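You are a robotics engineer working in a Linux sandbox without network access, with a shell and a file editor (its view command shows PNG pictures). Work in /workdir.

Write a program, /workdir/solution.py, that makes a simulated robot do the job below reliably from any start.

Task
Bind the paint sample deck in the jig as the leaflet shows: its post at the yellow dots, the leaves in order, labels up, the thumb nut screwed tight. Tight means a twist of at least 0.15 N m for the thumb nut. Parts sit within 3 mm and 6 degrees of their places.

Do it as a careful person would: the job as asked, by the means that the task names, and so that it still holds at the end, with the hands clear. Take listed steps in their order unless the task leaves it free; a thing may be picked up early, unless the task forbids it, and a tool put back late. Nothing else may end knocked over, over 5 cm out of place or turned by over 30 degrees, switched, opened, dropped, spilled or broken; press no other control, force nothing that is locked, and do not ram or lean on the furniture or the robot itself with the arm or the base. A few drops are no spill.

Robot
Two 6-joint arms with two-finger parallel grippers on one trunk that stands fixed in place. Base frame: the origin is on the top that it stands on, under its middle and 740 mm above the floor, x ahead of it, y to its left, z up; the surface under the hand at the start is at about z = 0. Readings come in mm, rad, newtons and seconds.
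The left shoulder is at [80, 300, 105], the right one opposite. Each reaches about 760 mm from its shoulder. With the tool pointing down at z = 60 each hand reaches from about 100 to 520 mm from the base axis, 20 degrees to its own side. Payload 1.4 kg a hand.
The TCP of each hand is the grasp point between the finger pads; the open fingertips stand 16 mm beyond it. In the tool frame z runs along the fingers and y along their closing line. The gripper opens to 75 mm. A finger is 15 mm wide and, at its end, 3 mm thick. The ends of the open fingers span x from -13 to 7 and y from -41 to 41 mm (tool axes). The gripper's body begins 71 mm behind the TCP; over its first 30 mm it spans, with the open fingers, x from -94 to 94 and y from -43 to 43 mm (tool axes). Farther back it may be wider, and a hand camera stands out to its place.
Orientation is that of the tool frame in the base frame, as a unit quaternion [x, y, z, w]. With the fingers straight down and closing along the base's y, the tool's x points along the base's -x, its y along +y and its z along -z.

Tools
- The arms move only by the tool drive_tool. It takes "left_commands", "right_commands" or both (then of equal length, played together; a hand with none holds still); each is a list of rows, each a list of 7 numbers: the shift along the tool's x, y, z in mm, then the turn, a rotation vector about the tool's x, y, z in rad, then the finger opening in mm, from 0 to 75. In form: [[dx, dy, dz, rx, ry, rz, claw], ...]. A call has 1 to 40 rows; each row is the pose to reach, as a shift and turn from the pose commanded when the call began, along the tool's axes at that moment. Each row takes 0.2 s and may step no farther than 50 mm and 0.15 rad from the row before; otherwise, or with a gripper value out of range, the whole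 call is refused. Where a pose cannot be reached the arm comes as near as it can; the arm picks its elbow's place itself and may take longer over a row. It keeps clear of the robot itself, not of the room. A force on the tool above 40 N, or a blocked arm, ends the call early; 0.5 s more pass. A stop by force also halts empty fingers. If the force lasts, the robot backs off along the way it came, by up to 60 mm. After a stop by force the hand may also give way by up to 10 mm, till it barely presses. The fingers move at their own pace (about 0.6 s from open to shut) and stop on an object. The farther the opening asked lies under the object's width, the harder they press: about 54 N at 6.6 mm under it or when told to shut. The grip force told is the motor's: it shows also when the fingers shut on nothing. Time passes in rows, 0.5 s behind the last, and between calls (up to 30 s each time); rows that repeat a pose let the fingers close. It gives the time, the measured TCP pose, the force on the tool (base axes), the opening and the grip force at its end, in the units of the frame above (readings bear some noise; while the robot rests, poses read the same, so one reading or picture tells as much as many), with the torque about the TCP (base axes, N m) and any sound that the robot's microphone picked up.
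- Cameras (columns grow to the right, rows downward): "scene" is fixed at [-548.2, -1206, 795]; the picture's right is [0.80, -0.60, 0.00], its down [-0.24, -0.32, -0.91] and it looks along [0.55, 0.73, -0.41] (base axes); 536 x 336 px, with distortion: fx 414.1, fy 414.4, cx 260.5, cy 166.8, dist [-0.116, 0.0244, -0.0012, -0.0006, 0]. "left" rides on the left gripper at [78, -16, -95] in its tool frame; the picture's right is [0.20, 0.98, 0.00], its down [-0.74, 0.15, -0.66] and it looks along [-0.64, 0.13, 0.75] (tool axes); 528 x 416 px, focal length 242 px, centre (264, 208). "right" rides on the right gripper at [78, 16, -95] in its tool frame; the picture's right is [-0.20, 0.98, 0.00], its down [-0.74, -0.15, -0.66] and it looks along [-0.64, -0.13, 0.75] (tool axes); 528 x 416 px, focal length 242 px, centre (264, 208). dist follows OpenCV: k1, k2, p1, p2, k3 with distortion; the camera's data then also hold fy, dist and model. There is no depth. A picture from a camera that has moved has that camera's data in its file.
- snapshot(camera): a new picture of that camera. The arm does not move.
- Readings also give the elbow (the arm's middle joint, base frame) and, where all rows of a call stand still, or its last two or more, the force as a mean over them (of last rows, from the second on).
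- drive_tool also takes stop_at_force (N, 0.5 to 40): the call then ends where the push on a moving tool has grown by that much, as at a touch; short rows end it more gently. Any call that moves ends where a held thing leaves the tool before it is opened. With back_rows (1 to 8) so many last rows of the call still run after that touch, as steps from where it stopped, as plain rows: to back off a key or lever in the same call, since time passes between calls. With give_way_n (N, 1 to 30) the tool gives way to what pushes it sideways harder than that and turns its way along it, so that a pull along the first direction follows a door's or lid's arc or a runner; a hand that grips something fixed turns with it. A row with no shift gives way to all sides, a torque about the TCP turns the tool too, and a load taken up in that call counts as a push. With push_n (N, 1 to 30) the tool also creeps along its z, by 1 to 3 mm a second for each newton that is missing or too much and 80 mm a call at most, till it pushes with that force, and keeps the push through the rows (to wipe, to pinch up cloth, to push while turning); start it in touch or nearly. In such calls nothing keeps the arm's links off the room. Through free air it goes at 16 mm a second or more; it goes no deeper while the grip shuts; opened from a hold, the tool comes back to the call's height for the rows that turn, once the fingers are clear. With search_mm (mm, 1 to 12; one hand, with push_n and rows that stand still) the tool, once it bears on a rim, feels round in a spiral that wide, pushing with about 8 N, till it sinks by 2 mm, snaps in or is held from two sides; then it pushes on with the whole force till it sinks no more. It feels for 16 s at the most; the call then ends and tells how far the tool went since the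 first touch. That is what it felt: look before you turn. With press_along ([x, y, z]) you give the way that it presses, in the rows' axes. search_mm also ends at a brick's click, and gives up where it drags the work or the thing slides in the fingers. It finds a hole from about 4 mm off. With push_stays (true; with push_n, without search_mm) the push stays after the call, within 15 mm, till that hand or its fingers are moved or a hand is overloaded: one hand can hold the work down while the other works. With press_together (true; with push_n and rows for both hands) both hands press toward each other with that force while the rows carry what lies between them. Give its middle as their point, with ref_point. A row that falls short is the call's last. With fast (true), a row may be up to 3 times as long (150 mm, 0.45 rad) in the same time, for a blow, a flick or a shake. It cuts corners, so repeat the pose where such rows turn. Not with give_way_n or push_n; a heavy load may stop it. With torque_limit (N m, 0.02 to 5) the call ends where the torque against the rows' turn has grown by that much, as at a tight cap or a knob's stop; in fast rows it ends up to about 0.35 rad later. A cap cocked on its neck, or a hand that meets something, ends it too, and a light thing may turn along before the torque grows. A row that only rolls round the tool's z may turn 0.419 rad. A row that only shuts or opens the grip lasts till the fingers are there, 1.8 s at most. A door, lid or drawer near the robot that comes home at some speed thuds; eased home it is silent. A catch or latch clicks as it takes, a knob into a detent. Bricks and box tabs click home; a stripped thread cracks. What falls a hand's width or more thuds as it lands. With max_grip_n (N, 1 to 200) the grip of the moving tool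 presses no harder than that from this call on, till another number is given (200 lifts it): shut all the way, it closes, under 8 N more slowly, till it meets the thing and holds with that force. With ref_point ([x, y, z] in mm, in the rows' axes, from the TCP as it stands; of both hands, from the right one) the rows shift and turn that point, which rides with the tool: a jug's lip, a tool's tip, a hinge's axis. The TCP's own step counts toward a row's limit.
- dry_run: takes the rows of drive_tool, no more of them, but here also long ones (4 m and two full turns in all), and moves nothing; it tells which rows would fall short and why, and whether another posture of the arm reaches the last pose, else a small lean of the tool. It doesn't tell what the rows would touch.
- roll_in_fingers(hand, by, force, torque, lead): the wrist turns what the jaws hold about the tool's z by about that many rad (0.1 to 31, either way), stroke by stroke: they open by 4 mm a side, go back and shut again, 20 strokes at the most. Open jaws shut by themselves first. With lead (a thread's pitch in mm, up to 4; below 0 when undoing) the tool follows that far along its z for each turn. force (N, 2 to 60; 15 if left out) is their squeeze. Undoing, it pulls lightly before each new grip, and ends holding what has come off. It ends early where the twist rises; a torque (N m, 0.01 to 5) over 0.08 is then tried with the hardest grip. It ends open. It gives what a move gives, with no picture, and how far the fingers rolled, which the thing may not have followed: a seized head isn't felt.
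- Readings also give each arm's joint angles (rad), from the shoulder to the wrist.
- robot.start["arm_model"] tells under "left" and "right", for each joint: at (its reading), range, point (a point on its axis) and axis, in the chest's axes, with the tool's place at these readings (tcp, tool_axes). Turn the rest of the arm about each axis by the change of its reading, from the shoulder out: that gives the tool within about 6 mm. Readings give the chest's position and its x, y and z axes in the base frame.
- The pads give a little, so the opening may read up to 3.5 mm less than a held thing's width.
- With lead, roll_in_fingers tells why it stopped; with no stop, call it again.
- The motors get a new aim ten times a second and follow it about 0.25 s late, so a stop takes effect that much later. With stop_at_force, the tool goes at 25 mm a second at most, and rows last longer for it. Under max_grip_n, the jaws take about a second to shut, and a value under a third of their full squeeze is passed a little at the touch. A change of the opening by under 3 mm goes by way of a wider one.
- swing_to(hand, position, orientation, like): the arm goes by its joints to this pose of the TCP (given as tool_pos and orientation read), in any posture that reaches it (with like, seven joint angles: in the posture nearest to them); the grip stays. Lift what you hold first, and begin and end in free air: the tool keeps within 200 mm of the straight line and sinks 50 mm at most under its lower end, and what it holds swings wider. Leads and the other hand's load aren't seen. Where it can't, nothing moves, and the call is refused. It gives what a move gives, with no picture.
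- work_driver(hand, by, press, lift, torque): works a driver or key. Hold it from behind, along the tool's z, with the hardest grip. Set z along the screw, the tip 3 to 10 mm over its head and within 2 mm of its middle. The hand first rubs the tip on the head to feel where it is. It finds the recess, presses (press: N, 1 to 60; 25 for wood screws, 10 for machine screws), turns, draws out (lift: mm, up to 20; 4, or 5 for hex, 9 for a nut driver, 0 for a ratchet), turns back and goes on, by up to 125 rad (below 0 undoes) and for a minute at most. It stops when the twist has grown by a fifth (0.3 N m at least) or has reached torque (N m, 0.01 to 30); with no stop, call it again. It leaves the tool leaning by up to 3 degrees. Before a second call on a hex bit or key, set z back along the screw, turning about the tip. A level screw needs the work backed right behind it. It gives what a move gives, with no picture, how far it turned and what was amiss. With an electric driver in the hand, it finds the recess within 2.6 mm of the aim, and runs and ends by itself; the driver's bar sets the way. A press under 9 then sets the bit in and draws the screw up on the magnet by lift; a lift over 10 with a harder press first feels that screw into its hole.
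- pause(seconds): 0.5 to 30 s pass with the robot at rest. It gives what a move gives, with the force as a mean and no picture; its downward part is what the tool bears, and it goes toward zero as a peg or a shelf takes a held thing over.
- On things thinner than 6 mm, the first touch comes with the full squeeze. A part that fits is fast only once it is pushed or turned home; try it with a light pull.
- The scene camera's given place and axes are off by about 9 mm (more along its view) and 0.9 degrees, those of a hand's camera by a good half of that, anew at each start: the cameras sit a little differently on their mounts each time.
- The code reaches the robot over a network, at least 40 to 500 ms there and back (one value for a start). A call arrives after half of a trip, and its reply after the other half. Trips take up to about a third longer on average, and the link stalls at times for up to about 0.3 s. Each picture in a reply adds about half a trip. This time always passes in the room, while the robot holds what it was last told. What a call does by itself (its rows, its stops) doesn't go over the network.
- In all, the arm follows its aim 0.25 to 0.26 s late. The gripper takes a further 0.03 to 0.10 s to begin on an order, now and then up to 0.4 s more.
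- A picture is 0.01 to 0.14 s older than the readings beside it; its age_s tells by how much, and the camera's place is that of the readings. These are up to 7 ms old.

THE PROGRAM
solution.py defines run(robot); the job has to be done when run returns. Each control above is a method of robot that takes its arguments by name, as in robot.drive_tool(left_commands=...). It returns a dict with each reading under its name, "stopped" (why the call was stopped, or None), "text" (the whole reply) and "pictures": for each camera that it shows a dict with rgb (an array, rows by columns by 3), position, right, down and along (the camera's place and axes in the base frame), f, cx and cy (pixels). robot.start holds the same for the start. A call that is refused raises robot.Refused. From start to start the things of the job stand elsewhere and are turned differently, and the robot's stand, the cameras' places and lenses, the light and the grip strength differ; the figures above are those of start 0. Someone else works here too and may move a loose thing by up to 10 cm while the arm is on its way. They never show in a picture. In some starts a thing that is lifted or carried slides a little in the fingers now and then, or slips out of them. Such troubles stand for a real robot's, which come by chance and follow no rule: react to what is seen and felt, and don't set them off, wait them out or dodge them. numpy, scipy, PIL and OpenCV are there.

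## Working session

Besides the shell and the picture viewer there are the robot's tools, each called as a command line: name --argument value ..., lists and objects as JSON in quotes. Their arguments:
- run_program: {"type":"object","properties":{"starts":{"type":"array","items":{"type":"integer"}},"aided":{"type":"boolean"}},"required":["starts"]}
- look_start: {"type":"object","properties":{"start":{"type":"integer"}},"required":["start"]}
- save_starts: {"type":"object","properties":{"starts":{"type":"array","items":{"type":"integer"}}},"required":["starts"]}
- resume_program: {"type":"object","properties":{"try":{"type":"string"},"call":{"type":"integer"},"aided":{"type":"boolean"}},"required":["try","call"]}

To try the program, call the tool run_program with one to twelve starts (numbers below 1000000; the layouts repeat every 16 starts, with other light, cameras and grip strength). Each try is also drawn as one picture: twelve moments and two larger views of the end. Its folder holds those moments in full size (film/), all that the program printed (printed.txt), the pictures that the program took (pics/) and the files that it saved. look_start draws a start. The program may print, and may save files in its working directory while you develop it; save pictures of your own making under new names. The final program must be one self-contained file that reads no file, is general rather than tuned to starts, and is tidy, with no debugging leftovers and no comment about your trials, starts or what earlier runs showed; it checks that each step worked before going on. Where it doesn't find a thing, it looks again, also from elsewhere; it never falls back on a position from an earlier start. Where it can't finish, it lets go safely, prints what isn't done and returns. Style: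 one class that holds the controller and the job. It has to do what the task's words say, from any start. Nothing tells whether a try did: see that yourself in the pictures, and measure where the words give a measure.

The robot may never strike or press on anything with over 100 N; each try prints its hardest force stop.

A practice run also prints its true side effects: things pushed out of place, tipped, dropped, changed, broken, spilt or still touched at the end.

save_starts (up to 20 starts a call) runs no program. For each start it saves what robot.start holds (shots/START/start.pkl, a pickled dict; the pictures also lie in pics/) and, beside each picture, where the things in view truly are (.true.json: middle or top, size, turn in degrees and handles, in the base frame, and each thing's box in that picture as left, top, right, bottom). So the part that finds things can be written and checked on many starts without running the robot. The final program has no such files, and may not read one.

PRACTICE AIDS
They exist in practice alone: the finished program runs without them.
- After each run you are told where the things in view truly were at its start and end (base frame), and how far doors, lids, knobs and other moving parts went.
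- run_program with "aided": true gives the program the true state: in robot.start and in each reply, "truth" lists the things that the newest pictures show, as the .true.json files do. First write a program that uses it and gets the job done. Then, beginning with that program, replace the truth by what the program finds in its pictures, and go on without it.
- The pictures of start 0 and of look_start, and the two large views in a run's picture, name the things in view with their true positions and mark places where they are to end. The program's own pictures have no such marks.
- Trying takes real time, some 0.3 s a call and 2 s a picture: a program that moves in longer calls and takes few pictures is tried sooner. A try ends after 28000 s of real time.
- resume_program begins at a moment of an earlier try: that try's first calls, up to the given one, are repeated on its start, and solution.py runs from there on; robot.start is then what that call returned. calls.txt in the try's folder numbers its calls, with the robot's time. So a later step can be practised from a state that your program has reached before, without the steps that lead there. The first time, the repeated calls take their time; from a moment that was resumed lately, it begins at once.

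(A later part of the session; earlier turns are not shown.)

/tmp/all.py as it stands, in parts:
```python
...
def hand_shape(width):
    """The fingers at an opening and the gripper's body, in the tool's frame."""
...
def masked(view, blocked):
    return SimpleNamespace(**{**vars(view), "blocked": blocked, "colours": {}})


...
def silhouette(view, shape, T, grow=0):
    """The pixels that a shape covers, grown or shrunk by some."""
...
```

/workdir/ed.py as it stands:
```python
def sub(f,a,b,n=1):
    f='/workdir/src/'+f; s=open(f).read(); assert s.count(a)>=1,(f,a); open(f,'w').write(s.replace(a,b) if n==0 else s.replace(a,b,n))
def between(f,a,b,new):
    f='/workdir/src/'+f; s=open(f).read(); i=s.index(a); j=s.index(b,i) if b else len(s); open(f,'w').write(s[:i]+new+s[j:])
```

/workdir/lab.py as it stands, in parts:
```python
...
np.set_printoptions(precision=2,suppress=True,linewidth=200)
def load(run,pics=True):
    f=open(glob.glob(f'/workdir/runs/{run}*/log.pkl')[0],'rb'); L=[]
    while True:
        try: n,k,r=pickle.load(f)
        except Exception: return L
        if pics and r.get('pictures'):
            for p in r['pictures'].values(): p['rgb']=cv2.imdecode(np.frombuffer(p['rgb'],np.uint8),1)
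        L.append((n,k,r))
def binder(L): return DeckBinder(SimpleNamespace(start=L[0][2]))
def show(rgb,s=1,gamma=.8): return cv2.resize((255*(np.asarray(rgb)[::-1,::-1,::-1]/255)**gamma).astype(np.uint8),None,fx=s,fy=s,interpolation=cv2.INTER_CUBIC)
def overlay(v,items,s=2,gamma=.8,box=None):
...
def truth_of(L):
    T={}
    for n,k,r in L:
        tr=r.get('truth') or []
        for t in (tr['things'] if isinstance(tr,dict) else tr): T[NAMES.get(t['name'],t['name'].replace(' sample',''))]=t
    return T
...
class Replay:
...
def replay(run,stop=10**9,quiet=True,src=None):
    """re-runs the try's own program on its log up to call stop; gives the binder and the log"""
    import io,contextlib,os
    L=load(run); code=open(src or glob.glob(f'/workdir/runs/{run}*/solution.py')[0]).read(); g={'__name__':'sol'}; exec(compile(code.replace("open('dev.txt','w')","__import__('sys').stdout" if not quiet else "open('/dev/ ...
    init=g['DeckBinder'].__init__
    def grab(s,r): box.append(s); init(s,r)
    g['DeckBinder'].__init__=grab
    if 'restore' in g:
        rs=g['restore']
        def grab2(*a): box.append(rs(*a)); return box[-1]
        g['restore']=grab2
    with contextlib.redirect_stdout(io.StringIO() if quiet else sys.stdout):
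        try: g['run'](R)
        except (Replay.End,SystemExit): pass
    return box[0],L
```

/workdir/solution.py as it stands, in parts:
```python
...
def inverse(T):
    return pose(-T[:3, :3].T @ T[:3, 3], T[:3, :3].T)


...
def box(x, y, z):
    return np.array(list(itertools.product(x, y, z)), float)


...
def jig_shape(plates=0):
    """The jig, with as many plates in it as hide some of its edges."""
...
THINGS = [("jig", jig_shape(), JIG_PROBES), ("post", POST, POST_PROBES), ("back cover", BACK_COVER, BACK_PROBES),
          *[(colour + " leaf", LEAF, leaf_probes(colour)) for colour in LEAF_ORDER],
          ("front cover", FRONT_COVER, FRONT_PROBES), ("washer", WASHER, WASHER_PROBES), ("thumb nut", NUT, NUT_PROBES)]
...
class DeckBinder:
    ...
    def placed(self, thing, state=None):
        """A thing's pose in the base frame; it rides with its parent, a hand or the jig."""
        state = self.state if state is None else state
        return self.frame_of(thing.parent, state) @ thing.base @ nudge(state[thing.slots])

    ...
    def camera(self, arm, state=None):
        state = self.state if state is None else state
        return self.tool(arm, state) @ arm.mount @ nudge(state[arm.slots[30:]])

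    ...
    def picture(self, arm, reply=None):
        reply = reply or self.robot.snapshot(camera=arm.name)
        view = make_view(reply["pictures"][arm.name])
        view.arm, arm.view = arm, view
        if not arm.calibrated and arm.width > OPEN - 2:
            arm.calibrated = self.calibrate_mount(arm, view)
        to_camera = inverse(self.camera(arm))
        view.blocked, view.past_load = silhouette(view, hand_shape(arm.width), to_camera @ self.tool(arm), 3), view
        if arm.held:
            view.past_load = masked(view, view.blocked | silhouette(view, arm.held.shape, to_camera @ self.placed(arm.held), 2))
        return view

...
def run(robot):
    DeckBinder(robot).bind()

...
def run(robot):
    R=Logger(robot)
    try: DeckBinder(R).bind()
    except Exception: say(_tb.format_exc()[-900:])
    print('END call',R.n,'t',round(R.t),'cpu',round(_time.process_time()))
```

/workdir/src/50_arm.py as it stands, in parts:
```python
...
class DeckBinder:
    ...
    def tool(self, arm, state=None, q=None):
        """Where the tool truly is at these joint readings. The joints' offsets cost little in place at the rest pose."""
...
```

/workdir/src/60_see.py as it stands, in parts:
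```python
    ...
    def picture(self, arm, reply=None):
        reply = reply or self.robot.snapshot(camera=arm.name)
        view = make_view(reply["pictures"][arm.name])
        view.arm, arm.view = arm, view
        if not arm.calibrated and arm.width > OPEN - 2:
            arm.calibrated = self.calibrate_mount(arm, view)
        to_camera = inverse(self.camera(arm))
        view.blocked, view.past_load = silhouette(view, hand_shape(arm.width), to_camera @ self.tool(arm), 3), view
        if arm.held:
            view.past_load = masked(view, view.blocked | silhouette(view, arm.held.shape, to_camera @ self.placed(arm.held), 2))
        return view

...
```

run_program --starts '[208,212,214,215,217,219]' --aided true

```text
start 208: the program ran to its end; ended at 1235 s after 752 calls; force stops 1, the hardest at 40 N; side effects: none; picture: runs/022_start208/film.png
truly, at the start (base frame, mm): binding jig middle [330.0, 50.0, 31.0], turned -90.0 degrees; back cover middle [594.0, -219.0, 20.0], turned 169.0 degrees; purple sample leaf middle [282.0, 293.0, 20.0], turned -80.0 degrees; blue sample leaf middle [385.0, -213.0, 20.0], turned 180.0 degrees; teal sample leaf middle [260.0, 427.0, 20.0], turned -80.0 degrees; green sample leaf middle [305.0, 159.0, 20.0], turned -80.0 degrees; yellow sample leaf middle [521.0, -213.0, 20.0], turned 180.0 degrees; orange sample leaf middle [271.0, 360.0, 20.0], turned -80.0 degrees; red sample leaf middle [293.0, 226.0, 20.0], turned -80.0 degrees; front cover middle [317.0, -213.0, 20.0], turned 180.0 degrees; black washer middle [247.0, -178.0, 20.0], turned 180.0 degrees; thumb nut middle [239.0, -223.0, 15.0], turned -122.0 degrees; cover board middle [385.0, -213.0, 12.0], turned 180.0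 degrees; leaf board middle [282.0, 293.0, 9.0], turned -80.0 degrees; blue printed t-shirt middle [415.0, -437.0, 37.0], its own corners (two of the hem, then the upper outer ends) [[335.0, -445.0, 6.0], [408.0, -429.0, 5.0], [461.0, -537.0, 5.0], [359.0, -367.0, 5.0]], the middle of its top edge [507.0, -461.0, 6.0], 20% lying open; shirt tub middle [420.0, -450.0, 45.0], turned -90.0 degrees
truly, at the end (base frame, mm): binding jig middle [330.0, 50.0, 31.0], turned -90.0 degrees; back cover middle [330.0, 50.0, 45.0], turned -90.0 degrees; purple sample leaf middle [330.0, 50.0, 31.0], turned -91.0 degrees; blue sample leaf middle [330.0, 50.0, 34.0], turned -90.0 degrees; teal sample leaf middle [330.0, 50.0, 37.0], turned -90.0 degrees; green sample leaf middle [331.0, 50.0, 40.0], turned -90.0 degrees; yellow sample leaf middle [330.0, 50.0, 43.0], turned -90.0 degrees; orange sample leaf middle [330.0, 50.0, 46.0], turned -90.0 degrees; red sample leaf middle [330.0, 50.0, 49.0], turned -91.0 degrees; front cover middle [330.0, 50.0, 52.0], turned -91.0 degrees; black washer middle [387.0, 49.0, 55.0], turned 146.0 degrees; thumb nut middle [387.0, 49.0, 63.0], turned -171.0 degrees; leaf board middle [282.0, 293.0, 9.0], turned -80.0 degrees; cover board middle [386.0, -213.0, 12.0], turned -180.0 degrees; blue printed t-shirt middle [415.0, -437.0, 37.0], its own corners (two of the hem, then the upper outer ends) [[335.0, -445.0, 6.0], [408.0, -429.0, 5.0], [461.0, -537.0, 5.0], [359.0, -367.0, 5.0]], the middle of its top edge [507.0, -461.0, 6.0], 20% lying open; shirt tub middle [420.0, -450.0, 45.0], turned -90.0 degrees

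start 212: the program ran to its end; ended at 1492 s after 941 calls; force stops 0; side effects: none; picture: runs/022_start212/film.png
truly, at the start (base frame, mm): binding jig middle [330.0, 50.0, 31.0], turned -90.0 degrees; back cover middle [190.0, -327.0, 20.0], turned 179.0 degrees; purple sample leaf middle [336.0, 309.0, 20.0], turned -101.0 degrees; blue sample leaf middle [385.0, -213.0, 20.0], turned 180.0 degrees; teal sample leaf middle [362.0, 442.0, 20.0], turned -101.0 degrees; green sample leaf middle [310.0, 175.0, 20.0], turned -101.0 degrees; yellow sample leaf middle [521.0, -213.0, 20.0], turned 180.0 degrees; orange sample leaf middle [349.0, 375.0, 20.0], turned -101.0 degrees; red sample leaf middle [323.0, 242.0, 20.0], turned -101.0 degrees; front cover middle [317.0, -213.0, 20.0], turned 180.0 degrees; black washer middle [247.0, -178.0, 20.0], turned 180.0 degrees; thumb nut middle [247.0, -248.0, 15.0], turned 180.0 degrees; leaf board middle [336.0, 309.0, 9.0], turned -101.0 degrees; cover board middle [385.0, -213.0, 12.0], turned 180.0 degrees; blue printed t-shirt middle [415.0, -437.0, 37.0], its own corners (two of the hem, then the upper outer ends) [[335.0, -445.0, 6.0], [408.0, -429.0, 5.0], [461.0, -537.0, 5.0], [359.0, -367.0, 5.0]], the middle of its top edge [507.0, -461.0, 6.0], 20% lying open; shirt tub middle [420.0, -450.0, 45.0], turned -90.0 degrees
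truly, at the end (base frame, mm): binding jig middle [330.0, 50.0, 31.0], turned -90.0 degrees; back cover middle [329.0, 52.0, 50.0], turned -89.0 degrees; orange sample leaf middle [328.0, 51.0, 51.0], turned -90.0 degrees; front cover middle [329.0, 52.0, 56.0], turned -87.0 degrees; thumb nut middle [386.0, 54.0, 65.0], turned 74.0 degrees; leaf board middle [336.0, 309.0, 9.0], turned -101.0 degrees; cover board middle [385.0, -213.0, 12.0], turned -180.0 degrees; blue printed t-shirt middle [417.0, -437.0, 37.0], its own corners (two of the hem, then the upper outer ends) [[336.0, -444.0, 6.0], [409.0, -428.0, 5.0], [461.0, -537.0, 5.0], [361.0, -366.0, 5.0]], the middle of its top edge [508.0, -462.0, 6.0], 20% lying open; shirt tub middle [421.0, -450.0, 45.0], turned -90.0 degrees; sample deck leaflet middle [570.0, 120.0, 133.0], turned -90.0 degrees

start 214: the program ran to its end; ended at 765 s after 449 calls; force stops 0; side effects: none; picture: runs/022_start214/film.png
truly, at the start (base frame, mm): binding jig middle [330.0, 50.0, 31.0], turned -90.0 degrees; back cover middle [453.0, -196.0, 38.0], turned -177.0 degrees; purple sample leaf middle [310.0, 300.0, 20.0], turned -97.0 degrees; blue sample leaf middle [385.0, -200.0, 20.0], turned -177.0 degrees; teal sample leaf middle [326.0, 435.0, 20.0], turned -97.0 degrees; green sample leaf middle [294.0, 165.0, 20.0], turned -97.0 degrees; yellow sample leaf middle [521.0, -193.0, 20.0], turned -177.0 degrees; orange sample leaf middle [318.0, 367.0, 20.0], turned -97.0 degrees; red sample leaf middle [302.0, 232.0, 20.0], turned -97.0 degrees; front cover middle [317.0, -204.0, 20.0], turned -177.0 degrees; black washer middle [245.0, -173.0, 20.0], turned -177.0 degrees; thumb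 nut middle [234.0, -284.0, 15.0], turned 93.0 degrees; leaf board middle [310.0, 300.0, 9.0], turned -97.0 degrees; cover board middle [385.0, -200.0, 12.0], turned -177.0 degrees; blue printed t-shirt middle [415.0, -437.0, 37.0], its own corners (two of the hem, then the upper outer ends) [[335.0, -445.0, 6.0], [408.0, -429.0, 5.0], [461.0, -537.0, 5.0], [359.0, -367.0, 5.0]], the middle of its top edge [507.0, -461.0, 6.0], 20% lying open; shirt tub middle [420.0, -450.0, 45.0], turned -90.0 degrees
truly, at the end (base frame, mm): binding jig middle [330.0, 50.0, 31.0], turned -90.0 degrees; back cover middle [330.0, 50.0, 45.0], turned -91.0 degrees; purple sample leaf middle [330.0, 50.0, 31.0], turned -91.0 degrees; blue sample leaf middle [329.0, 50.0, 34.0], turned -90.0 degrees; teal sample leaf middle [329.0, 50.0, 37.0], turned -91.0 degrees; green sample leaf middle [329.0, 50.0, 40.0], turned -91.0 degrees; yellow sample leaf middle [329.0, 50.0, 43.0], turned -91.0 degrees; orange sample leaf middle [329.0, 50.0, 46.0], turned -91.0 degrees; red sample leaf middle [329.0, 50.0, 49.0], turned -90.0 degrees; front cover middle [329.0, 50.0, 52.0], turned -90.0 degrees; thumb nut middle [387.0, 49.0, 63.0], turned 53.0 degrees; leaf board middle [310.0, 300.0, 9.0], turned -97.0 degrees; cover board middle [386.0, -200.0, 12.0], turned -177.0 degrees; blue printed t-shirt middle [415.0, -437.0, 37.0], its own corners (two of the hem, then the upper outer ends) [[335.0, -445.0, 6.0], [408.0, -429.0, 5.0], [461.0, -537.0, 5.0], [359.0, -367.0, 5.0]], the middle of its top edge [507.0, -461.0, 6.0], 20% lying open; shirt tub middle [420.0, -450.0, 45.0], turned -90.0 degrees; folded blue t-shirt middle [201.0, -447.0, -151.0], turned -89.0 degrees

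start 215: the program ran to its end; ended at 906 s after 610 calls; force stops 0; side effects: none; picture: runs/022_start215/film.png
truly, at the start (base frame, mm): binding jig middle [280.0, 50.0, 31.0], turned -90.0 degrees; back cover middle [116.0, -105.0, 20.0], turned 169.0 degrees; purple sample leaf middle [247.0, 310.0, 20.0], turned -89.0 degrees; blue sample leaf middle [333.0, -216.0, 20.0], turned -177.0 degrees; teal sample leaf middle [244.0, 446.0, 20.0], turned -89.0 degrees; green sample leaf middle [250.0, 174.0, 20.0], turned -89.0 degrees; yellow sample leaf middle [469.0, -210.0, 20.0], turned -177.0 degrees; orange sample leaf middle [245.0, 378.0, 20.0], turned -89.0 degrees; red sample leaf middle [248.0, 242.0, 20.0], turned -89.0 degrees; front cover middle [265.0, -220.0, 20.0], turned -177.0 degrees; black washer middle [194.0, -188.0, 20.0], turned -177.0 degrees; thumb nut middle [168.0, -242.0, 15.0], turned 141.0 degrees; cover board middle [333.0, -216.0, 12.0], turned -177.0 degrees; blue printed t-shirt middle [365.0, -437.0, 37.0], its own corners (two of the hem, then the upper outer ends) [[285.0, -445.0, 6.0], [358.0, -429.0, 5.0], [411.0, -537.0, 5.0], [309.0, -367.0, 5.0]], the middle of its top edge [457.0, -461.0, 6.0], 20% lying open; shirt tub middle [370.0, -450.0, 45.0], turned -90.0 degrees; sample deck leaflet middle [508.0, 147.0, 133.0], turned -85.0 degrees
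truly, at the end (base frame, mm): binding jig middle [280.0, 50.0, 31.0], turned -90.0 degrees; back cover middle [280.0, 50.0, 46.0], turned -89.0 degrees; purple sample leaf middle [280.0, 50.0, 31.0], turned -90.0 degrees; blue sample leaf middle [280.0, 50.0, 34.0], turned -90.0 degrees; teal sample leaf middle [281.0, 50.0, 37.0], turned -90.0 degrees; green sample leaf middle [280.0, 50.0, 40.0], turned -90.0 degrees; yellow sample leaf middle [280.0, 50.0, 43.0], turned -90.0 degrees; orange sample leaf middle [280.0, 50.0, 46.0], turned -90.0 degrees; red sample leaf middle [280.0, 51.0, 49.0], turned -89.0 degrees; front cover middle [280.0, 51.0, 52.0], turned -90.0 degrees; black washer middle [194.0, -188.0, 20.0], turned -177.0 degrees; thumb nut middle [168.0, -242.0, 15.0], turned 141.0 degrees; leaf board middle [247.0, 310.0, 9.0], turned -89.0 degrees; cover board middle [333.0, -216.0, 12.0], turned -177.0 degrees; blue printed t-shirt middle [365.0, -437.0, 37.0], its own corners (two of the hem, then the upper outer ends) [[285.0, -445.0, 6.0], [358.0, -429.0, 5.0], [411.0, -537.0, 5.0], [309.0, -367.0, 5.0]], the middle of its top edge [457.0, -461.0, 6.0], 20% lying open; shirt tub middle [370.0, -450.0, 45.0], turned -90.0 degrees

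start 217: the program ran to its end; ended at 202 s after 147 calls; force stops 0; side effects: none; picture: runs/022_start217/film.png
truly, at the start (base frame, mm): binding jig middle [330.0, 50.0, 31.0], turned -90.0 degrees; back cover middle [453.0, -213.0, 38.0], turned 180.0 degrees; purple sample leaf middle [331.0, 297.0, 20.0], turned -93.0 degrees; blue sample leaf middle [385.0, -213.0, 20.0], turned 180.0 degrees; teal sample leaf middle [337.0, 433.0, 20.0], turned -93.0 degrees; green sample leaf middle [325.0, 161.0, 20.0], turned -93.0 degrees; yellow sample leaf middle [521.0, -213.0, 20.0], turned 180.0 degrees; orange sample leaf middle [334.0, 365.0, 20.0], turned -93.0 degrees; red sample leaf middle [328.0, 229.0, 20.0], turned -93.0 degrees; front cover middle [317.0, -213.0, 20.0], turned 180.0 degrees; thumb nut middle [261.0, -306.0, 10.0], turned -151.0 degrees; leaf board middle [331.0, 297.0, 9.0], turned -93.0 degrees; cover board middle [385.0, -213.0, 12.0], turned 180.0 degrees; blue printed t-shirt middle [415.0, -437.0, 37.0], its own corners (two of the hem, then the upper outer ends) [[335.0, -445.0, 6.0], [408.0, -429.0, 5.0], [461.0, -537.0, 5.0], [359.0, -367.0, 5.0]], the middle of its top edge [507.0, -461.0, 6.0], 20% lying open; shirt tub middle [420.0, -450.0, 45.0], turned -90.0 degrees; sample deck leaflet middle [572.0, 206.0, 133.0], turned -87.0 degrees
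truly, at the end (base frame, mm): binding jig middle [330.0, 50.0, 31.0], turned -90.0 degrees; back cover middle [330.0, 50.0, 46.0], turned -90.0 degrees; purple sample leaf middle [331.0, 50.0, 32.0], turned -90.0 degrees; blue sample leaf middle [330.0, 49.0, 35.0], turned -90.0 degrees; teal sample leaf middle [330.0, 49.0, 38.0], turned -90.0 degrees; green sample leaf middle [360.0, 116.0, 12.0], turned -90.0 degrees; yellow sample leaf middle [521.0, -213.0, 20.0], turned 180.0 degrees; orange sample leaf middle [334.0, 365.0, 20.0], turned -93.0 degrees; red sample leaf middle [328.0, 229.0, 20.0], turned -93.0 degrees; front cover middle [317.0, -213.0, 20.0], turned 180.0 degrees; black washer middle [247.0, -178.0, 20.0], turned 180.0 degrees; thumb nut middle [261.0, -306.0, 10.0], turned -151.0 degrees; leaf board middle [331.0, 297.0, 9.0], turned -93.0 degrees; cover board middle [385.0, -213.0, 12.0], turned 180.0 degrees; blue printed t-shirt middle [415.0, -437.0, 37.0], its own corners (two of the hem, then the upper outer ends) [[335.0, -445.0, 6.0], [408.0, -429.0, 5.0], [461.0, -537.0, 5.0], [359.0, -367.0, 5.0]], the middle of its top edge [507.0, -461.0, 6.0], 20% lying open; shirt tub middle [420.0, -450.0, 45.0], turned -90.0 degrees
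truly, parts that move: yellow gift box front wall turns from 90 (shut) to 0 (open) degrees: -0 at the start, -0 to -0 on the way, -0 at the end; yellow gift box back wall turns from 90 (shut) to 0 (open) degrees: -0 at the start, -0 to -0 on the way, -0 at the end; yellow gift box lid turns from 90 (shut) to 0 (open) degrees: -0 at the start, -0 to -0 on the way, -0 at the end; yellow gift box left back ear turns from 90 (shut) to 0 (open) degrees: 0 at the start, 0 to 0 on the way, 0 at the end

start 219: the program ran to its end; ended at 1641 s after 1712 calls; force stops 0; side effects: none; picture: runs/022_start219/film.png
truly, at the start (base frame, mm): binding jig middle [353.0, 42.0, 31.0], turned -106.0 degrees; back cover middle [440.0, -256.0, 37.0], turned -177.0 degrees; purple sample leaf middle [317.0, 303.0, 20.0], turned -88.0 degrees; blue sample leaf middle [385.0, -213.0, 20.0], turned -180.0 degrees; teal sample leaf middle [312.0, 439.0, 20.0], turned -88.0 degrees; green sample leaf middle [322.0, 167.0, 20.0], turned -88.0 degrees; yellow sample leaf middle [521.0, -213.0, 20.0], turned -180.0 degrees; orange sample leaf middle [314.0, 371.0, 20.0], turned -88.0 degrees; red sample leaf middle [319.0, 235.0, 20.0], turned -88.0 degrees; front cover middle [317.0, -213.0, 20.0], turned -180.0 degrees; black washer middle [247.0, -178.0, 20.0], turned -180.0 degrees; thumb nut middle [246.0, -275.0, 15.0], turned -142.0 degrees; cover board middle [385.0, -213.0, 12.0], turned 180.0 degrees; leaf board middle [317.0, 303.0, 9.0], turned -88.0 degrees; blue printed t-shirt middle [415.0, -437.0, 37.0], its own corners (two of the hem, then the upper outer ends) [[335.0, -445.0, 6.0], [408.0, -429.0, 5.0], [461.0, -537.0, 5.0], [359.0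, -367.0, 5.0]], the middle of its top edge [507.0, -461.0, 6.0], 20% lying open; shirt tub middle [420.0, -450.0, 45.0], turned -90.0 degrees
truly, at the end (base frame, mm): binding jig middle [353.0, 42.0, 31.0], turned -106.0 degrees; back cover middle [272.0, -10.0, 26.0], turned -133.0 degrees; purple sample leaf middle [317.0, 303.0, 20.0], turned -88.0 degrees; blue sample leaf middle [385.0, -213.0, 20.0], turned -180.0 degrees; teal sample leaf middle [312.0, 439.0, 20.0], turned -88.0 degrees; green sample leaf middle [322.0, 168.0, 19.0], turned -88.0 degrees; yellow sample leaf middle [521.0, -213.0, 20.0], turned -180.0 degrees; orange sample leaf middle [314.0, 371.0, 20.0], turned -88.0 degrees; red sample leaf middle [319.0, 235.0, 20.0], turned -88.0 degrees; front cover middle [317.0, -213.0, 20.0], turned -180.0 degrees; black washer middle [247.0, -178.0, 20.0], turned -180.0 degrees; thumb nut middle [246.0, -275.0, 15.0], turned -142.0 degrees; leaf board middle [317.0, 303.0, 9.0], turned -88.0 degrees; cover board middle [385.0, -213.0, 12.0], turned -180.0 degrees; blue printed t-shirt middle [415.0, -454.0, 37.0], its own corners (two of the hem, then the upper outer ends) [[334.0, -461.0, 6.0], [407.0, -445.0, 5.0], [458.0, -554.0, 5.0], [359.0, -383.0, 5.0]], the middle of its top edge [506.0, -479.0, 6.0], 20% lying open; shirt tub middle [419.0, -466.0, 45.0], turned -91.0 degrees
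```

```bash
cd /workdir && for s in 208 212 214 215 217 219; do echo "=== $s"; cat runs/022_start$s/printed.txt | cut -c1-200 | tail -8; grep -E "^[a-zE]|Trouble|MISS|STOP|REFUSED" runs/022_start$s/dev.txt | cut -c1-110 | uniq -c | head -40; done
```

```text
=== 208
      1 back cover call 0 t 0 cpu 0
      1 Trouble: the back cover isn't where it was.
      1   #14 STOP drive_tool stopped in row 5 (right hand): the force on the tool passed its limit at 40 N (the readi
      1 Trouble: the back cover isn't where it was.
      1 Trouble: the jig isn't where it was.
      4   MISS [0. 0. 0.]
      1 Trouble: the back cover won't go in.
      4   MISS [0. 0. 0.]
      1 Trouble: the back cover won't go in.
      4   MISS [0. 0. 0.]
      1 Trouble: the back cover won't go in.
      1 Trouble: the back cover isn't to be seen in the jig.
      4   MISS [0. 0. 0.]
      1 Trouble: the back cover won't go in.
      1 purple leaf call 316 t 460 cpu 33
      1 blue leaf call 382 t 558 cpu 37
      1 teal leaf call 405 t 598 cpu 38
      1 green leaf call 434 t 645 cpu 40
      1 yellow leaf call 458 t 681 cpu 42
      1 orange leaf call 482 t 722 cpu 43
      1 red leaf call 504 t 758 cpu 45
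      1 front cover call 526 t 791 cpu 46
      1   MISS [-0.1   0.01  0.07]
      1   MISS [ 0.02 -0.01 -0.02]
      1   MISS [-0.09  0.01  0.06]
      1   MISS [-0.36  0.05  0.27]
      1 Trouble: the front cover won't go in.
      1   MISS [-0.3   0.04  0.24]
      1 washer call 610 t 918 cpu 52
      1 thumb nut call 631 t 952 cpu 54
      1   #739 STOP drive_tool stopped in row 16 (left hand): the torque grew by the amount asked; the commanded pose 
      1 END call 752 t 1235 cpu 63
=== 212
      1 back cover call 0 t 0 cpu 1
      2 Trouble: the back cover isn't to be seen.
      1 Trouble: the back cover isn't where it was.
      1 Trouble: the back cover isn't to be seen.
      1 Trouble: the back cover isn't where it was.
      2 Trouble: the back cover isn't to be seen.
      1 Trouble: the back cover isn't where it was.
      4 Trouble: the back cover isn't to be seen.
      1 purple leaf call 251 t 425 cpu 79
      1 blue leaf call 275 t 457 cpu 81
      1 teal leaf call 319 t 512 cpu 84
      1 green leaf call 342 t 544 cpu 85
      1 yellow leaf call 369 t 575 cpu 87
      1 orange leaf call 394 t 610 cpu 89
      1 red leaf call 417 t 641 cpu 90
      1 front cover call 442 t 670 cpu 92
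      1 washer call 468 t 705 cpu 94
      1 thumb nut call 493 t 737 cpu 96
      1   #606 STOP drive_tool stopped in row 10 (left hand): the torque grew by the amount asked; the commanded pose 
      1   #616 STOP drive_tool stopped in row 6 (left hand): the torque grew by the amount asked; the commanded pose i
      1 Trouble: the thumb nut isn't on the post.
      1 Trouble: the thumb nut isn't where it was.
     15 Trouble: the thumb nut isn't to be seen.
      1 END call 941 t 1492 cpu 124
=== 214
      1 back cover call 0 t 0 cpu 0
      1 purple leaf call 33 t 50 cpu 6
      1 blue leaf call 56 t 88 cpu 8
      1 teal leaf call 80 t 129 cpu 10
      1 green leaf call 108 t 172 cpu 13
      1 yellow leaf call 155 t 235 cpu 15
      1 orange leaf call 183 t 280 cpu 17
      1 red leaf call 215 t 328 cpu 19
      1 front cover call 250 t 376 cpu 21
      1 washer call 276 t 418 cpu 23
      1 thumb nut call 307 t 463 cpu 26
      1   #438 STOP drive_tool stopped in row 17 (left hand): the torque grew by the amount asked; the commanded pose 
      1 END call 449 t 765 cpu 35
=== 215
      1 back cover call 0 t 0 cpu 0
      1 purple leaf call 42 t 55 cpu 7
      1 blue leaf call 67 t 90 cpu 9
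      1 teal leaf call 89 t 123 cpu 11
      1 green leaf call 120 t 166 cpu 15
      1 yellow leaf call 142 t 193 cpu 17
      1 orange leaf call 168 t 230 cpu 19
      1 red leaf call 193 t 262 cpu 20
      1 front cover call 221 t 297 cpu 22
      1 washer call 245 t 331 cpu 24
     20 Trouble: the washer isn't to be seen.
      1 END call 610 t 906 cpu 56
=== 217
      1 back cover call 0 t 0 cpu 1
      1   MISS [0. 0. 0.]
      1 purple leaf call 43 t 52 cpu 6
      1 blue leaf call 76 t 94 cpu 8
      1 teal leaf call 101 t 130 cpu 10
      1 green leaf call 124 t 162 cpu 12
      1   #137 STOP drive_tool stopped in row 7 (left hand): the held thing left the tool; the commanded pose is now t
      1 Trouble: the green leaf slipped out of the fingers.
     17 Trouble: the green leaf is out of reach.
      1 END call 147 t 202 cpu 20
=== 219
      1 back cover call 0 t 0 cpu 1
      4   MISS [0. 0. 0.]
      1 Trouble: the back cover won't go in.
      4   MISS [0. 0. 0.]
      1 Trouble: the back cover won't go in.
      4   MISS [0. 0. 0.]
      1 Trouble: the back cover won't go in.
      2 Trouble: the jig isn't where it was.
      4   MISS [0. 0. 0.]
      1 Trouble: the back cover won't go in.
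      4   MISS [0. 0. 0.]
      1 Trouble: the back cover won't go in.
      4   MISS [0. 0. 0.]
      1 Trouble: the back cover won't go in.
      4   MISS [0. 0. 0.]
      1 Trouble: the back cover won't go in.
      4   MISS [0. 0. 0.]
      1 Trouble: the back cover won't go in.
      4   MISS [0. 0. 0.]
      1 Trouble: the back cover won't go in.
      4   MISS [0. 0. 0.]
      1 Trouble: the back cover won't go in.
      4   MISS [0. 0. 0.]
      1 Trouble: the back cover won't go in.
      4   MISS [0. 0. 0.]
      1 Trouble: the back cover won't go in.
      4   MISS [0. 0. 0.]
      1 Trouble: the back cover won't go in.
      1 Trouble: the jig isn't where it was.
      1 END call 1712 t 1641 cpu 89
```

```bash
cd /workdir && sed -n 1,62p runs/022_start208/dev.txt | cut -c1-170; echo ......; sed -n 1,32p runs/022_start219/dev.txt | cut -c1-170
```

```text
back cover call 0 t 0 cpu 0
  plan right -21 15 [ 593.29 -219.34    5.29] 3
Trouble: the back cover isn't where it was.
   at 13
  #14 STOP drive_tool stopped in row 5 (right hand): the force on the tool passed its limit at 40 N (the readings are from after the stop); the commanded pose is now the 
  plan right -22 15 [ 604.77 -219.63    9.73] 4
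Trouble: the back cover isn't where it was.
   at 19
  plan right -21 15 [ 593.73 -219.04    5.78] 4
  grip [-6.7  4.1  7.3  0.2  1.2 -0.2] 5.0 in hand [-3.3  2.4  8.2  0.7  1.9 -0.2] None
    37 aside - - - [-4.7 24.3 37.7] [ 2.8 -2.8 -0.4] [406.0, 143.0, 93.0] 154.0
Trouble: the jig isn't where it was.
   at 37
    43 aside - 247/72/92 - [-8.1 20.4 31.4] [ 1.9 -1.7 -0.4] [405.0, 142.0, 95.0] 154.0
    45 over - 216/81/100 - [-2.7  2.6 39.9] [-0.2 -0.2  0.2] [409.0, 125.0, 102.0] 154.0
    48 low - 246/82/98 - [-0.5  0.2  5.6] [-0.7  0.2 -0.1] [413.0, 123.0, 66.0] 154.0
    52 aim - 241/82/97 - [0.9 1.  3.8] [-0.6 -0.2  0. ] [413.0, 124.0, 65.0] 155.0
        miss [0.5 0.6]
    55 aim - 246/81/93 - [0.5 0.4 4. ] [-0.6 -0.2  0.1] [413.0, 123.0, 65.0] 155.0
        miss [ 0.1 -0. ]
    57 sunk - 262/82/95 - [-0.8 -1.  -0.2] [-1.2  0.3  0. ] [411.0, 122.0, 60.0] 156.0
  MISS [0. 0. 0.]
    59 up - 255/79/94 - [-1.1 -1.4  3.3] [-1.1  0.2  0. ] [411.0, 122.0, 64.0] 156.0
    68 aim - 254/80/94 - [-0.3 -0.7  2.8] [-1.4  0.3 -0.1] [412.0, 123.0, 62.0] 155.0
        miss [-0.6 -1. ]
    70 aim - 248/80/96 - [0.2 0.1 3.6] [-1.2  0.2 -0.2] [412.0, 123.0, 64.0] 155.0
        miss [-0.2 -0.3]
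    72 sunk - 262/80/96 - [-0.8 -0.9  0.3] [-1.7  0.7 -0.2] [411.0, 123.0, 60.0] 156.0
  MISS [0. 0. 0.]
    74 up - 263/82/95 - [-2.1 -2.4  4. ] [-1.8  0.7 -0.2] [410.0, 122.0, 63.0] 156.0
    76 aim - 241/82/98 - [0.3 0.4 6.9] [-1.2  0.2 -0.2] [412.0, 124.0, 68.0] 156.0
        miss [-0.3 -0.4]
    78 sunk - 265/80/95 - [-1.  -1.2  0.4] [-1.9  0.9 -0.2] [411.0, 123.0, 59.0] 156.0
  MISS [0. 0. 0.]
    80 up - 261/78/94 - [-1.5 -1.8  4.3] [-1.6  0.5 -0.2] [410.0, 122.0, 64.0] 156.0
    82 aim - 248/83/93 - [0.3 0.3 3.7] [-1.2  0.1 -0.2] [412.0, 124.0, 64.0] 156.0
        miss [-0.1 -0.1]
    84 sunk - 261/79/94 - [-0.6 -0.7 -0.1] [-1.5  0.5 -0.2] [411.0, 123.0, 60.0] 156.0
  MISS [0. 0. 0.]
    86 up - 256/78/94 - [-0.8 -1.1  5.2] [-1.2  0.1 -0.2] [411.0, 122.0, 65.0] 156.0
Trouble: the back cover won't go in.
   at 86
    88 aside - 298/79/95 - [-4.8 26.9 39. ] [ 2.8 -2.7  0.1] [405.0, 148.0, 105.0] 156.0
    90 over - 220/77/100 - [-1.2  3.5 42.8] [ 0.3 -0.6  0.2] [409.0, 126.0, 105.0] 156.0
    93 low - 255/81/97 - [-1.5 -1.1  3.8] [-0.9  0.5  0. ] [410.0, 122.0, 64.0] 156.0
    96 aim - 241/82/97 - [0.5 0.6 5.6] [-0.4  0.   0.5] [411.0, 124.0, 67.0] 157.0
        miss [ 0. -0.]
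    98 sunk - 263/78/94 - [-1.  -1.2 -0.1] [-1.1  0.6  0.5] [410.0, 122.0, 60.0] 157.0
  MISS [0. 0. 0.]
    100 up - 254/78/95 - [-0.8 -0.9  2.8] [-0.9  0.5  0.5] [410.0, 122.0, 63.0] 157.0
    103 aim - 242/81/96 - [0.5 0.6 5.1] [-0.7  0.3  0.3] [412.0, 124.0, 65.0] 156.0
        miss [0.1 0. ]
    105 sunk - 263/81/95 - [-1.  -1.1 -0.1] [-1.2  0.8  0.3] [411.0, 123.0, 59.0] 156.0
  MISS [0. 0. 0.]
    107 up - 254/82/98 - [-0.8 -0.9  2.9] [-1.   0.6  0.3] [411.0, 122.0, 62.0] 156.0
    114 aim - 242/80/96 - [0.5 0.6 5.2] [-0.7  0.3  0. ] [412.0, 124.0, 65.0] 156.0
        miss [0. 0.]
    116 sunk - 264/81/96 - [-0.8 -0.7  0.1] [-1.5  1.2  0.1] [411.0, 123.0, 59.0] 157.0
  MISS [0. 0. 0.]
    118 up - 256/79/96 - [-0.9 -1.   4.9] [-1.2  0.9  0. ] [410.0, 123.0, 64.0] 157.0
    127 aim - 251/81/97 - [-0.6 -0.5  1.1] [-1.5  1.1 -0.2] [411.0, 123.0, 60.0] 156.0
        miss [-0.7 -0.6]
......
back cover call 0 t 0 cpu 1
  plan right -14 15 [ 433.42 -252.64   24.35] 10
  grip [-2.2  2.3 -1.6 -0.1 -1.3 -0.2] 4.8 in hand [-1.9 -0.6 -0.5  0.  -1.6 -0.1] 0.91
    22 aside 165/96/98 244/84/98 - [ 5.3 27.6 57.7] [ 2.6 -2.4 -0.2] [365.0, 67.0, 102.0] -106.0
    24 over - - - [-0.9  5.2 44.5] [ 2.   0.5 -0.6] [345.0, 48.0, 76.0] -119.0
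    30 low - - - [ 1.2  4.2 20.7] [ 1.7 -0.4 -0.1] [354.0, 49.0, 70.0] -115.0
    39 aim - - - [ 2.   4.8 10.8] [ 1.5  1.1 -0.1] [355.0, 49.0, 66.0] -114.0
        miss [1.2 3.4]
    48 aim - 174/71/99 - [-1.1 -1.9  3.4] [ 0.9  0.7 -0.4] [355.0, 49.0, 66.0] -114.0
        miss [-1.4 -2.4]
    57 aim - 169/71/100 - [-0.4 -1.5  4.2] [ 1.1  0.4 -0.6] [355.0, 49.0, 66.0] -114.0
        miss [-0.8 -2.2]
    59 sunk - 170/73/100 - [-0.3 -1.4  3.6] [ 0.9  0.5 -0.6] [355.0, 49.0, 66.0] -114.0
  MISS [0. 0. 0.]
    61 up - 159/73/100 - [-0.2 -0.8 10.6] [ 1.6  0.2 -0.6] [355.0, 49.0, 69.0] -114.0
    70 aim - 156/73/100 - [0.8 1.4 8. ] [ 1.2  0.5 -0.2] [356.0, 50.0, 67.0] -112.0
        miss [0.2 0.4]
    72 sunk - 156/71/100 - [1.  1.6 7.5] [ 1.1  0.6 -0.3] [357.0, 50.0, 67.0] -112.0
  MISS [0. 0. 0.]
    74 up - 153/75/100 - [ 1.   1.6 13.4] [ 1.6  0.3 -0.5] [356.0, 50.0, 70.0] -112.0
    83 aim - 156/69/100 - [1.2 0.7 7.9] [ 0.6  0.4 -0.5] [357.0, 49.0, 67.0] -112.0
        miss [ 0.6 -0.2]
    85 sunk - 154/76/100 - [1.7 0.9 7.4] [ 0.7  0.5 -0.7] [357.0, 49.0, 67.0] -112.0
  MISS [0. 0. 0.]
    87 up - 151/74/100 - [ 1.4  0.7 13.7] [ 1.2  0.3 -0.8] [356.0, 49.0, 70.0] -111.0
    96 aim - 154/70/100 - [2.  0.1 7.5] [ 0.1 -0.1 -0.8] [357.0, 48.0, 66.0] -111.0
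        miss [ 1.4 -0.8]
    105 aim - 155/73/100 - [1.9 0.6 7. ] [ 0.3  0.2 -0.4] [357.0, 48.0, 66.0] -111.0
        miss [ 1.3 -0.4]
    114 aim - 158/70/100 - [1.8 0.5 7.2] [ 0.4  0.8 -0.2] [357.0, 48.0, 66.0] -111.0
        miss [ 1.2 -0.5]
    116 sunk - 156/73/100 - [1.9 0.5 6.7] [ 0.4  0.8 -0.4] [357.0, 48.0, 66.0] -111.0
```

```bash
cd /workdir && cat t10.py t16.py zoom.py; ls runs/022_start208/pics | head -5
```

```text
from lab import *
# t10.py run call [call...]: overlays of the believed poses (before the picture is used) and the fits
run=sys.argv[1]; ims=[]
for c in map(int,sys.argv[2:]):
    b,L=replay(run,c-1)
    n,k,r=L[c]; arm=b.arms[k['camera']=='right']; v=b.picture(arm,r); tc=inverse(b.camera(arm)); items=[]
    for t in (b.parts[min(len(b.stack),10)],b.jig,b.post):
        if t.base is None: continue
        T=tc@b.placed(t); pl=v if t is arm.held else v.past_load
        others=[(o.shape,tc@b.placed(o)) for o in (b.jig,b.parts[min(len(b.stack),10)]) if o is not t and o.base is not None and (o is b.jig or o.parent)]
        f=fit_edges(v,t.shape,T,np.diag(np.square(SHIFTED)),5,lambda T:visible_edges(v,t.shape,T,others))
        if f: print(c,t.name,len(f.index),round(f.quality,2),[np.round(colour_score(pl,[p],f.pose[None]),2).ravel() for p in t.probes],step_of(inverse(T)@f.pose)/(1,1,1,DEG,DEG,DEG)); items.append((t.shape,f.pose,f))
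    ims.append(overlay(v,items,1.5))
while len(ims)%2: ims.append(0*ims[0])
cv2.imwrite('v/a.png',np.vstack([np.hstack(ims[i:i+2]) for i in range(0,len(ims),2)]))
from lab import *
# zoom round the current part: raw over overlay, after the picture is used
run=sys.argv[1]; rows=[]
for c in map(int,sys.argv[2:]):
    b,L=replay(run,c)
    n,k,r=L[c]; arm=b.arms[k['camera']=='right']; v=b.picture(arm,r); tc=inverse(b.camera(arm))
    t=b.parts[min(10,len(b.stack))]
    if t.base is None: t=replay(run,c-1)[0].parts[min(10,len(b.stack))]; T=tc@t.base
    else: T=tc@b.placed(t)
    u=v.size-1-project(v,carry(T,(0,0,-5))); bx=(u[0]-32,u[1]-36,u[0]+32,u[1]+36)
    rows.append(np.vstack([cv2.resize(overlay(v,it,4,.6,bx),(256,288)) for it in ([],[(t.shape,T)])]))
cv2.imwrite('v/a.png',np.hstack(rows))
import sys,cv2,numpy as np
def crop(im,x0,y0,x1,y1,s,grid=True,gain=1.0):
    c=cv2.resize(np.clip(im[y0:y1,x0:x1]*gain,0,255).astype(np.uint8),None,fx=s,fy=s,interpolation=cv2.INTER_CUBIC)
    if grid:
        for x in range((x0//20+1)*20,x1,20):
            X=int((x-x0+.5)*s); cv2.line(c,(X,0),(X,8),(0,255,255)); cv2.putText(c,str(x),(X-12,20),0,.4,(0,255,255))
        for y in range((y0//20+1)*20,y1,20):
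            Y=int((y-y0+.5)*s); cv2.line(c,(0,Y),(8,Y),(0,255,255)); cv2.putText(c,str(y),(10,Y+4),0,.4,(0,255,255))
    return c
def tile(cs,W=1900):
    rows=[];cur=[];w=0
    for c in cs:
        if w+c.shape[1]>W and cur: rows.append(cur);cur=[];w=0
        cur.append(c);w+=c.shape[1]
    rows.append(cur)
    H=sum(max(c.shape[0] for c in r) for r in rows); W=max(sum(c.shape[1] for c in r) for r in rows)
    M=np.zeros((H,W,3),np.uint8);y=0
    for r in rows:
        x=0
        for c in r: M[y:y+c.shape[0],x:x+c.shape[1]]=c;x+=c.shape[1]
        y+=max(c.shape[0] for c in r)
    return M
000_left.json
000_left.png
000_right.json
000_right.png
000_scene.json
```

```bash
cd /workdir && df -h . | tail -1; du -sh runs; cat >> lab.py <<'EOF'

def freeze(b):
    d=dict(b.__dict__); d.pop('robot'); keep=[(a,a.view) for a in b.arms]; sh=[(t,t.shape,t.probes) for t in b.things]
    for a in b.arms: a.view=None
    for t in b.things: t.shape=None
    s=pickle.dumps(d)
    for a,v in keep: a.view=v
    for t,x,p in sh: t.shape=x
    return s
def thaw(s):
    b=DeckBinder.__new__(DeckBinder); b.__dict__.update(pickle.loads(s))
    for t,(n,shape,probes) in zip(b.things,THINGS):
        t.shape=shape
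        if t is not b.jig: t.probes=probes
    b.jig.shape=jig_shape(min(9,len(b.stack))); return b
_cache={}
def states(run):
    """binder states just before each snapshot of a run (cached), and its log"""
    import os,io,contextlib
    if run in _cache: return _cache[run]
    L=load(run); f='/tmp/st_%s.pkl'%run
    if not os.path.exists(f):
        S={}; box=[]
        class Rec(Replay):
            def __getattr__(s,name):
                c=Replay.__getattr__(s,name)
                def call(**k):
                    if name=='snapshot': S[s.n+1]=freeze(box[0])
                    return c(**k)
                return call
        code=open(glob.glob(f'/workdir/runs/{run}*/solution.py')[0]).read(); g={'__name__':'sol'}; exec(compile(code.replace("open('dev.txt','w')","open('/dev/null','w')"),'sol','exec'),g); R=Rec(L); g['Logger']=lambda r:r
        init=g['DeckBinder'].__init__
        def grab(s,r): box.append(s); init(s,r)
        g['DeckBinder'].__init__=grab
        if 'restore' in g:
            rs=g['restore']
            def grab2(*a): box.append(rs(*a)); return box[-1]
            g['restore']=grab2
        try: g['run'](R)
        except (Replay.End,SystemExit): pass
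        pickle.dump(S,open(f,'wb'))
    _cache[run]=pickle.load(open(f,'rb')),L
    return _cache[run]
def at(run,c):
    """binder before picture c, the arm, the view and the truth so far"""
    S,L=states(run); b=thaw(S[c]); arm=b.arms[L[c][1]['camera']=='right']; return b,arm,b.picture(arm,L[c][2]),truth_of(L[:c+1])
EOF
cat > ov.py <<'EOF'
from lab import *
# ov.py run:call ... : believed poses before the picture (cyan) of due part, jig, post; true pose (magenta) of the due part
ims=[]; s=1.25
for a in sys.argv[1:]:
    if ':' in a: run,a=a.split(':')
    c=int(a); b,arm,v,tr=at(run,c); tc=inverse(b.camera(arm))
    im=overlay(v,[(t.shape,tc@b.placed(t)) for t in (b.due,b.jig,b.post) if t.base is not None and (t.parent is not b.jig or b.jig.base is not None)],s)
    cv2.putText(im,f'{run[-3:]}:{c}',(5,18),0,.6,(0,255,255),2); ims.append(im)
n=3 if len(ims)>4 else 2
while len(ims)%n: ims.append(0*ims[0])
cv2.imwrite('v/a.png',np.vstack([np.hstack(ims[i:i+n]) for i in range(0,len(ims),n)]))
EOF
cat > pre.sh <<'EOF'
#!/bin/bash
# caches the states of the given runs, two at a time
cd /workdir; printf '%s\n' "$@" | OMP_NUM_THREADS=1 xargs -P2 -I{} python3 -c "from lab import *; states('{}')"
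EOF
chmod +x pre.sh; time ./pre.sh 022_start208 022_start212 022_start215 022_start217 022_start219 022_start214; grep -n snapshot runs/022_start208/calls.txt | head -12
```

```text
Shell command timed out.
Tool interaction exceeded 880.0 seconds.
```

```bash

```

```text
(no output)
```

```bash
cd /workdir; ls -la /tmp/st_* 2>/dev/null; df -h . | tail -1; free -m; ps aux --sort=-%cpu | head -5 | cut -c1-150; ls -la runs/022_start208/log.pkl
```

```text
-rw-r--r-- 1 agent agent 46559806 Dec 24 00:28 /tmp/st_022_start208.pkl
/dev/vda        252G  3.3G   78G   5% /
               total        used        free      shared  buff/cache   available
Mem:            3984         270        3809          13          56        3714
Swap:              0           0           0
USER       PID %CPU %MEM    VSZ   RSS TTY      STAT START   TIME COMMAND
root        51  3.1  0.0      0     0 ?        S    Dec23  11:12 [kswapd0]
root         1  0.2  0.3  67248 12960 ?        S<Ll Dec23   1:00 /process_api --firecracker-init --addr 0.0.0.0:2024 --max-ws-buffer-size 32768 --bloc
root      4570  0.0  0.0      0     0 ?        I    Dec23   0:03 [kworker/0:1-virtio_vsock]
-rw-r--r-- 1 agent agent 68095102 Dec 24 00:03 runs/022_start208/log.pkl
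```

```bash
cd /workdir && python3 - <<'EOF'
from ed import *
sub('60_see.py','''        view.blocked, view.past_load = silhouette(view, hand_shape(arm.width), to_camera @ self.tool(arm), 3), view
        if arm.held:
            view.past_load = masked(view, view.blocked | silhouette(view, arm.held.shape, to_camera @ self.placed(arm.held), 2))
''','''        view.blocked = silhouette(view, hand_shape(arm.width), to_camera @ self.tool(arm), 3)
        load = silhouette(view, arm.held.shape, to_camera @ self.placed(arm.held), 2) if arm.held else 0
        view.past_load = masked(view, view.blocked | load)
''')
s=open('lab.py').read()
s=s.replace('''        if pics and r.get('pictures'):
            for p in r['pictures'].values(): p['rgb']=cv2.imdecode(np.frombuffer(p['rgb'],np.uint8),1)
''','''        if pics and r.get('pictures'): r['pictures']={c:Lazy(p) for c,p in r['pictures'].items()}
''').replace('def load(run','''class Lazy(dict):
    def __getitem__(s,k):
        v=dict.__getitem__(s,k); return cv2.imdecode(np.frombuffer(v,np.uint8),1) if k=='rgb' else v
def load(run''').replace("S[s.n+1]=freeze(box[0])","S[s.n+1]=freeze(box[0]); __import__('gc').collect()")
s=s.replace("R=Rec(L);","R=Rec(L,int(os.environ.get('STOP',10**9)));")
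open('lab.py','w').write(s)
EOF
(STOP=260 timeout 300 ./pre.sh 022_start219 022_start215 022_start217 ; timeout 400 ./pre.sh 022_start212 ) > /tmp/pre.log 2>&1 &
cd /workdir; timeout 100 python3 ov.py 022_start208:13 19 33 37 43 57 2>&1 | tail -2; grep snapshot runs/022_start208/calls.txt | head -14 | cut -c1-60
```

```text
                            ~^^^
KeyError: 33
2 2.5 s snapshot
4 6.2 s snapshot
6 9.5 s snapshot
8 13.5 s snapshot
11 17.3 s snapshot
13 20.1 s snapshot
16 23.8 s snapshot
19 27.2 s snapshot
21 30.9 s snapshot
24 34.8 s snapshot
26 37.5 s snapshot
35 52.1 s snapshot
37 59.9 s snapshot
40 67.5 s snapshot
```

```bash
cd /workdir; timeout 100 python3 ov.py 022_start208:13 19 26 35 37 57 2>&1 | tail -2
```

```text
(no output)
```

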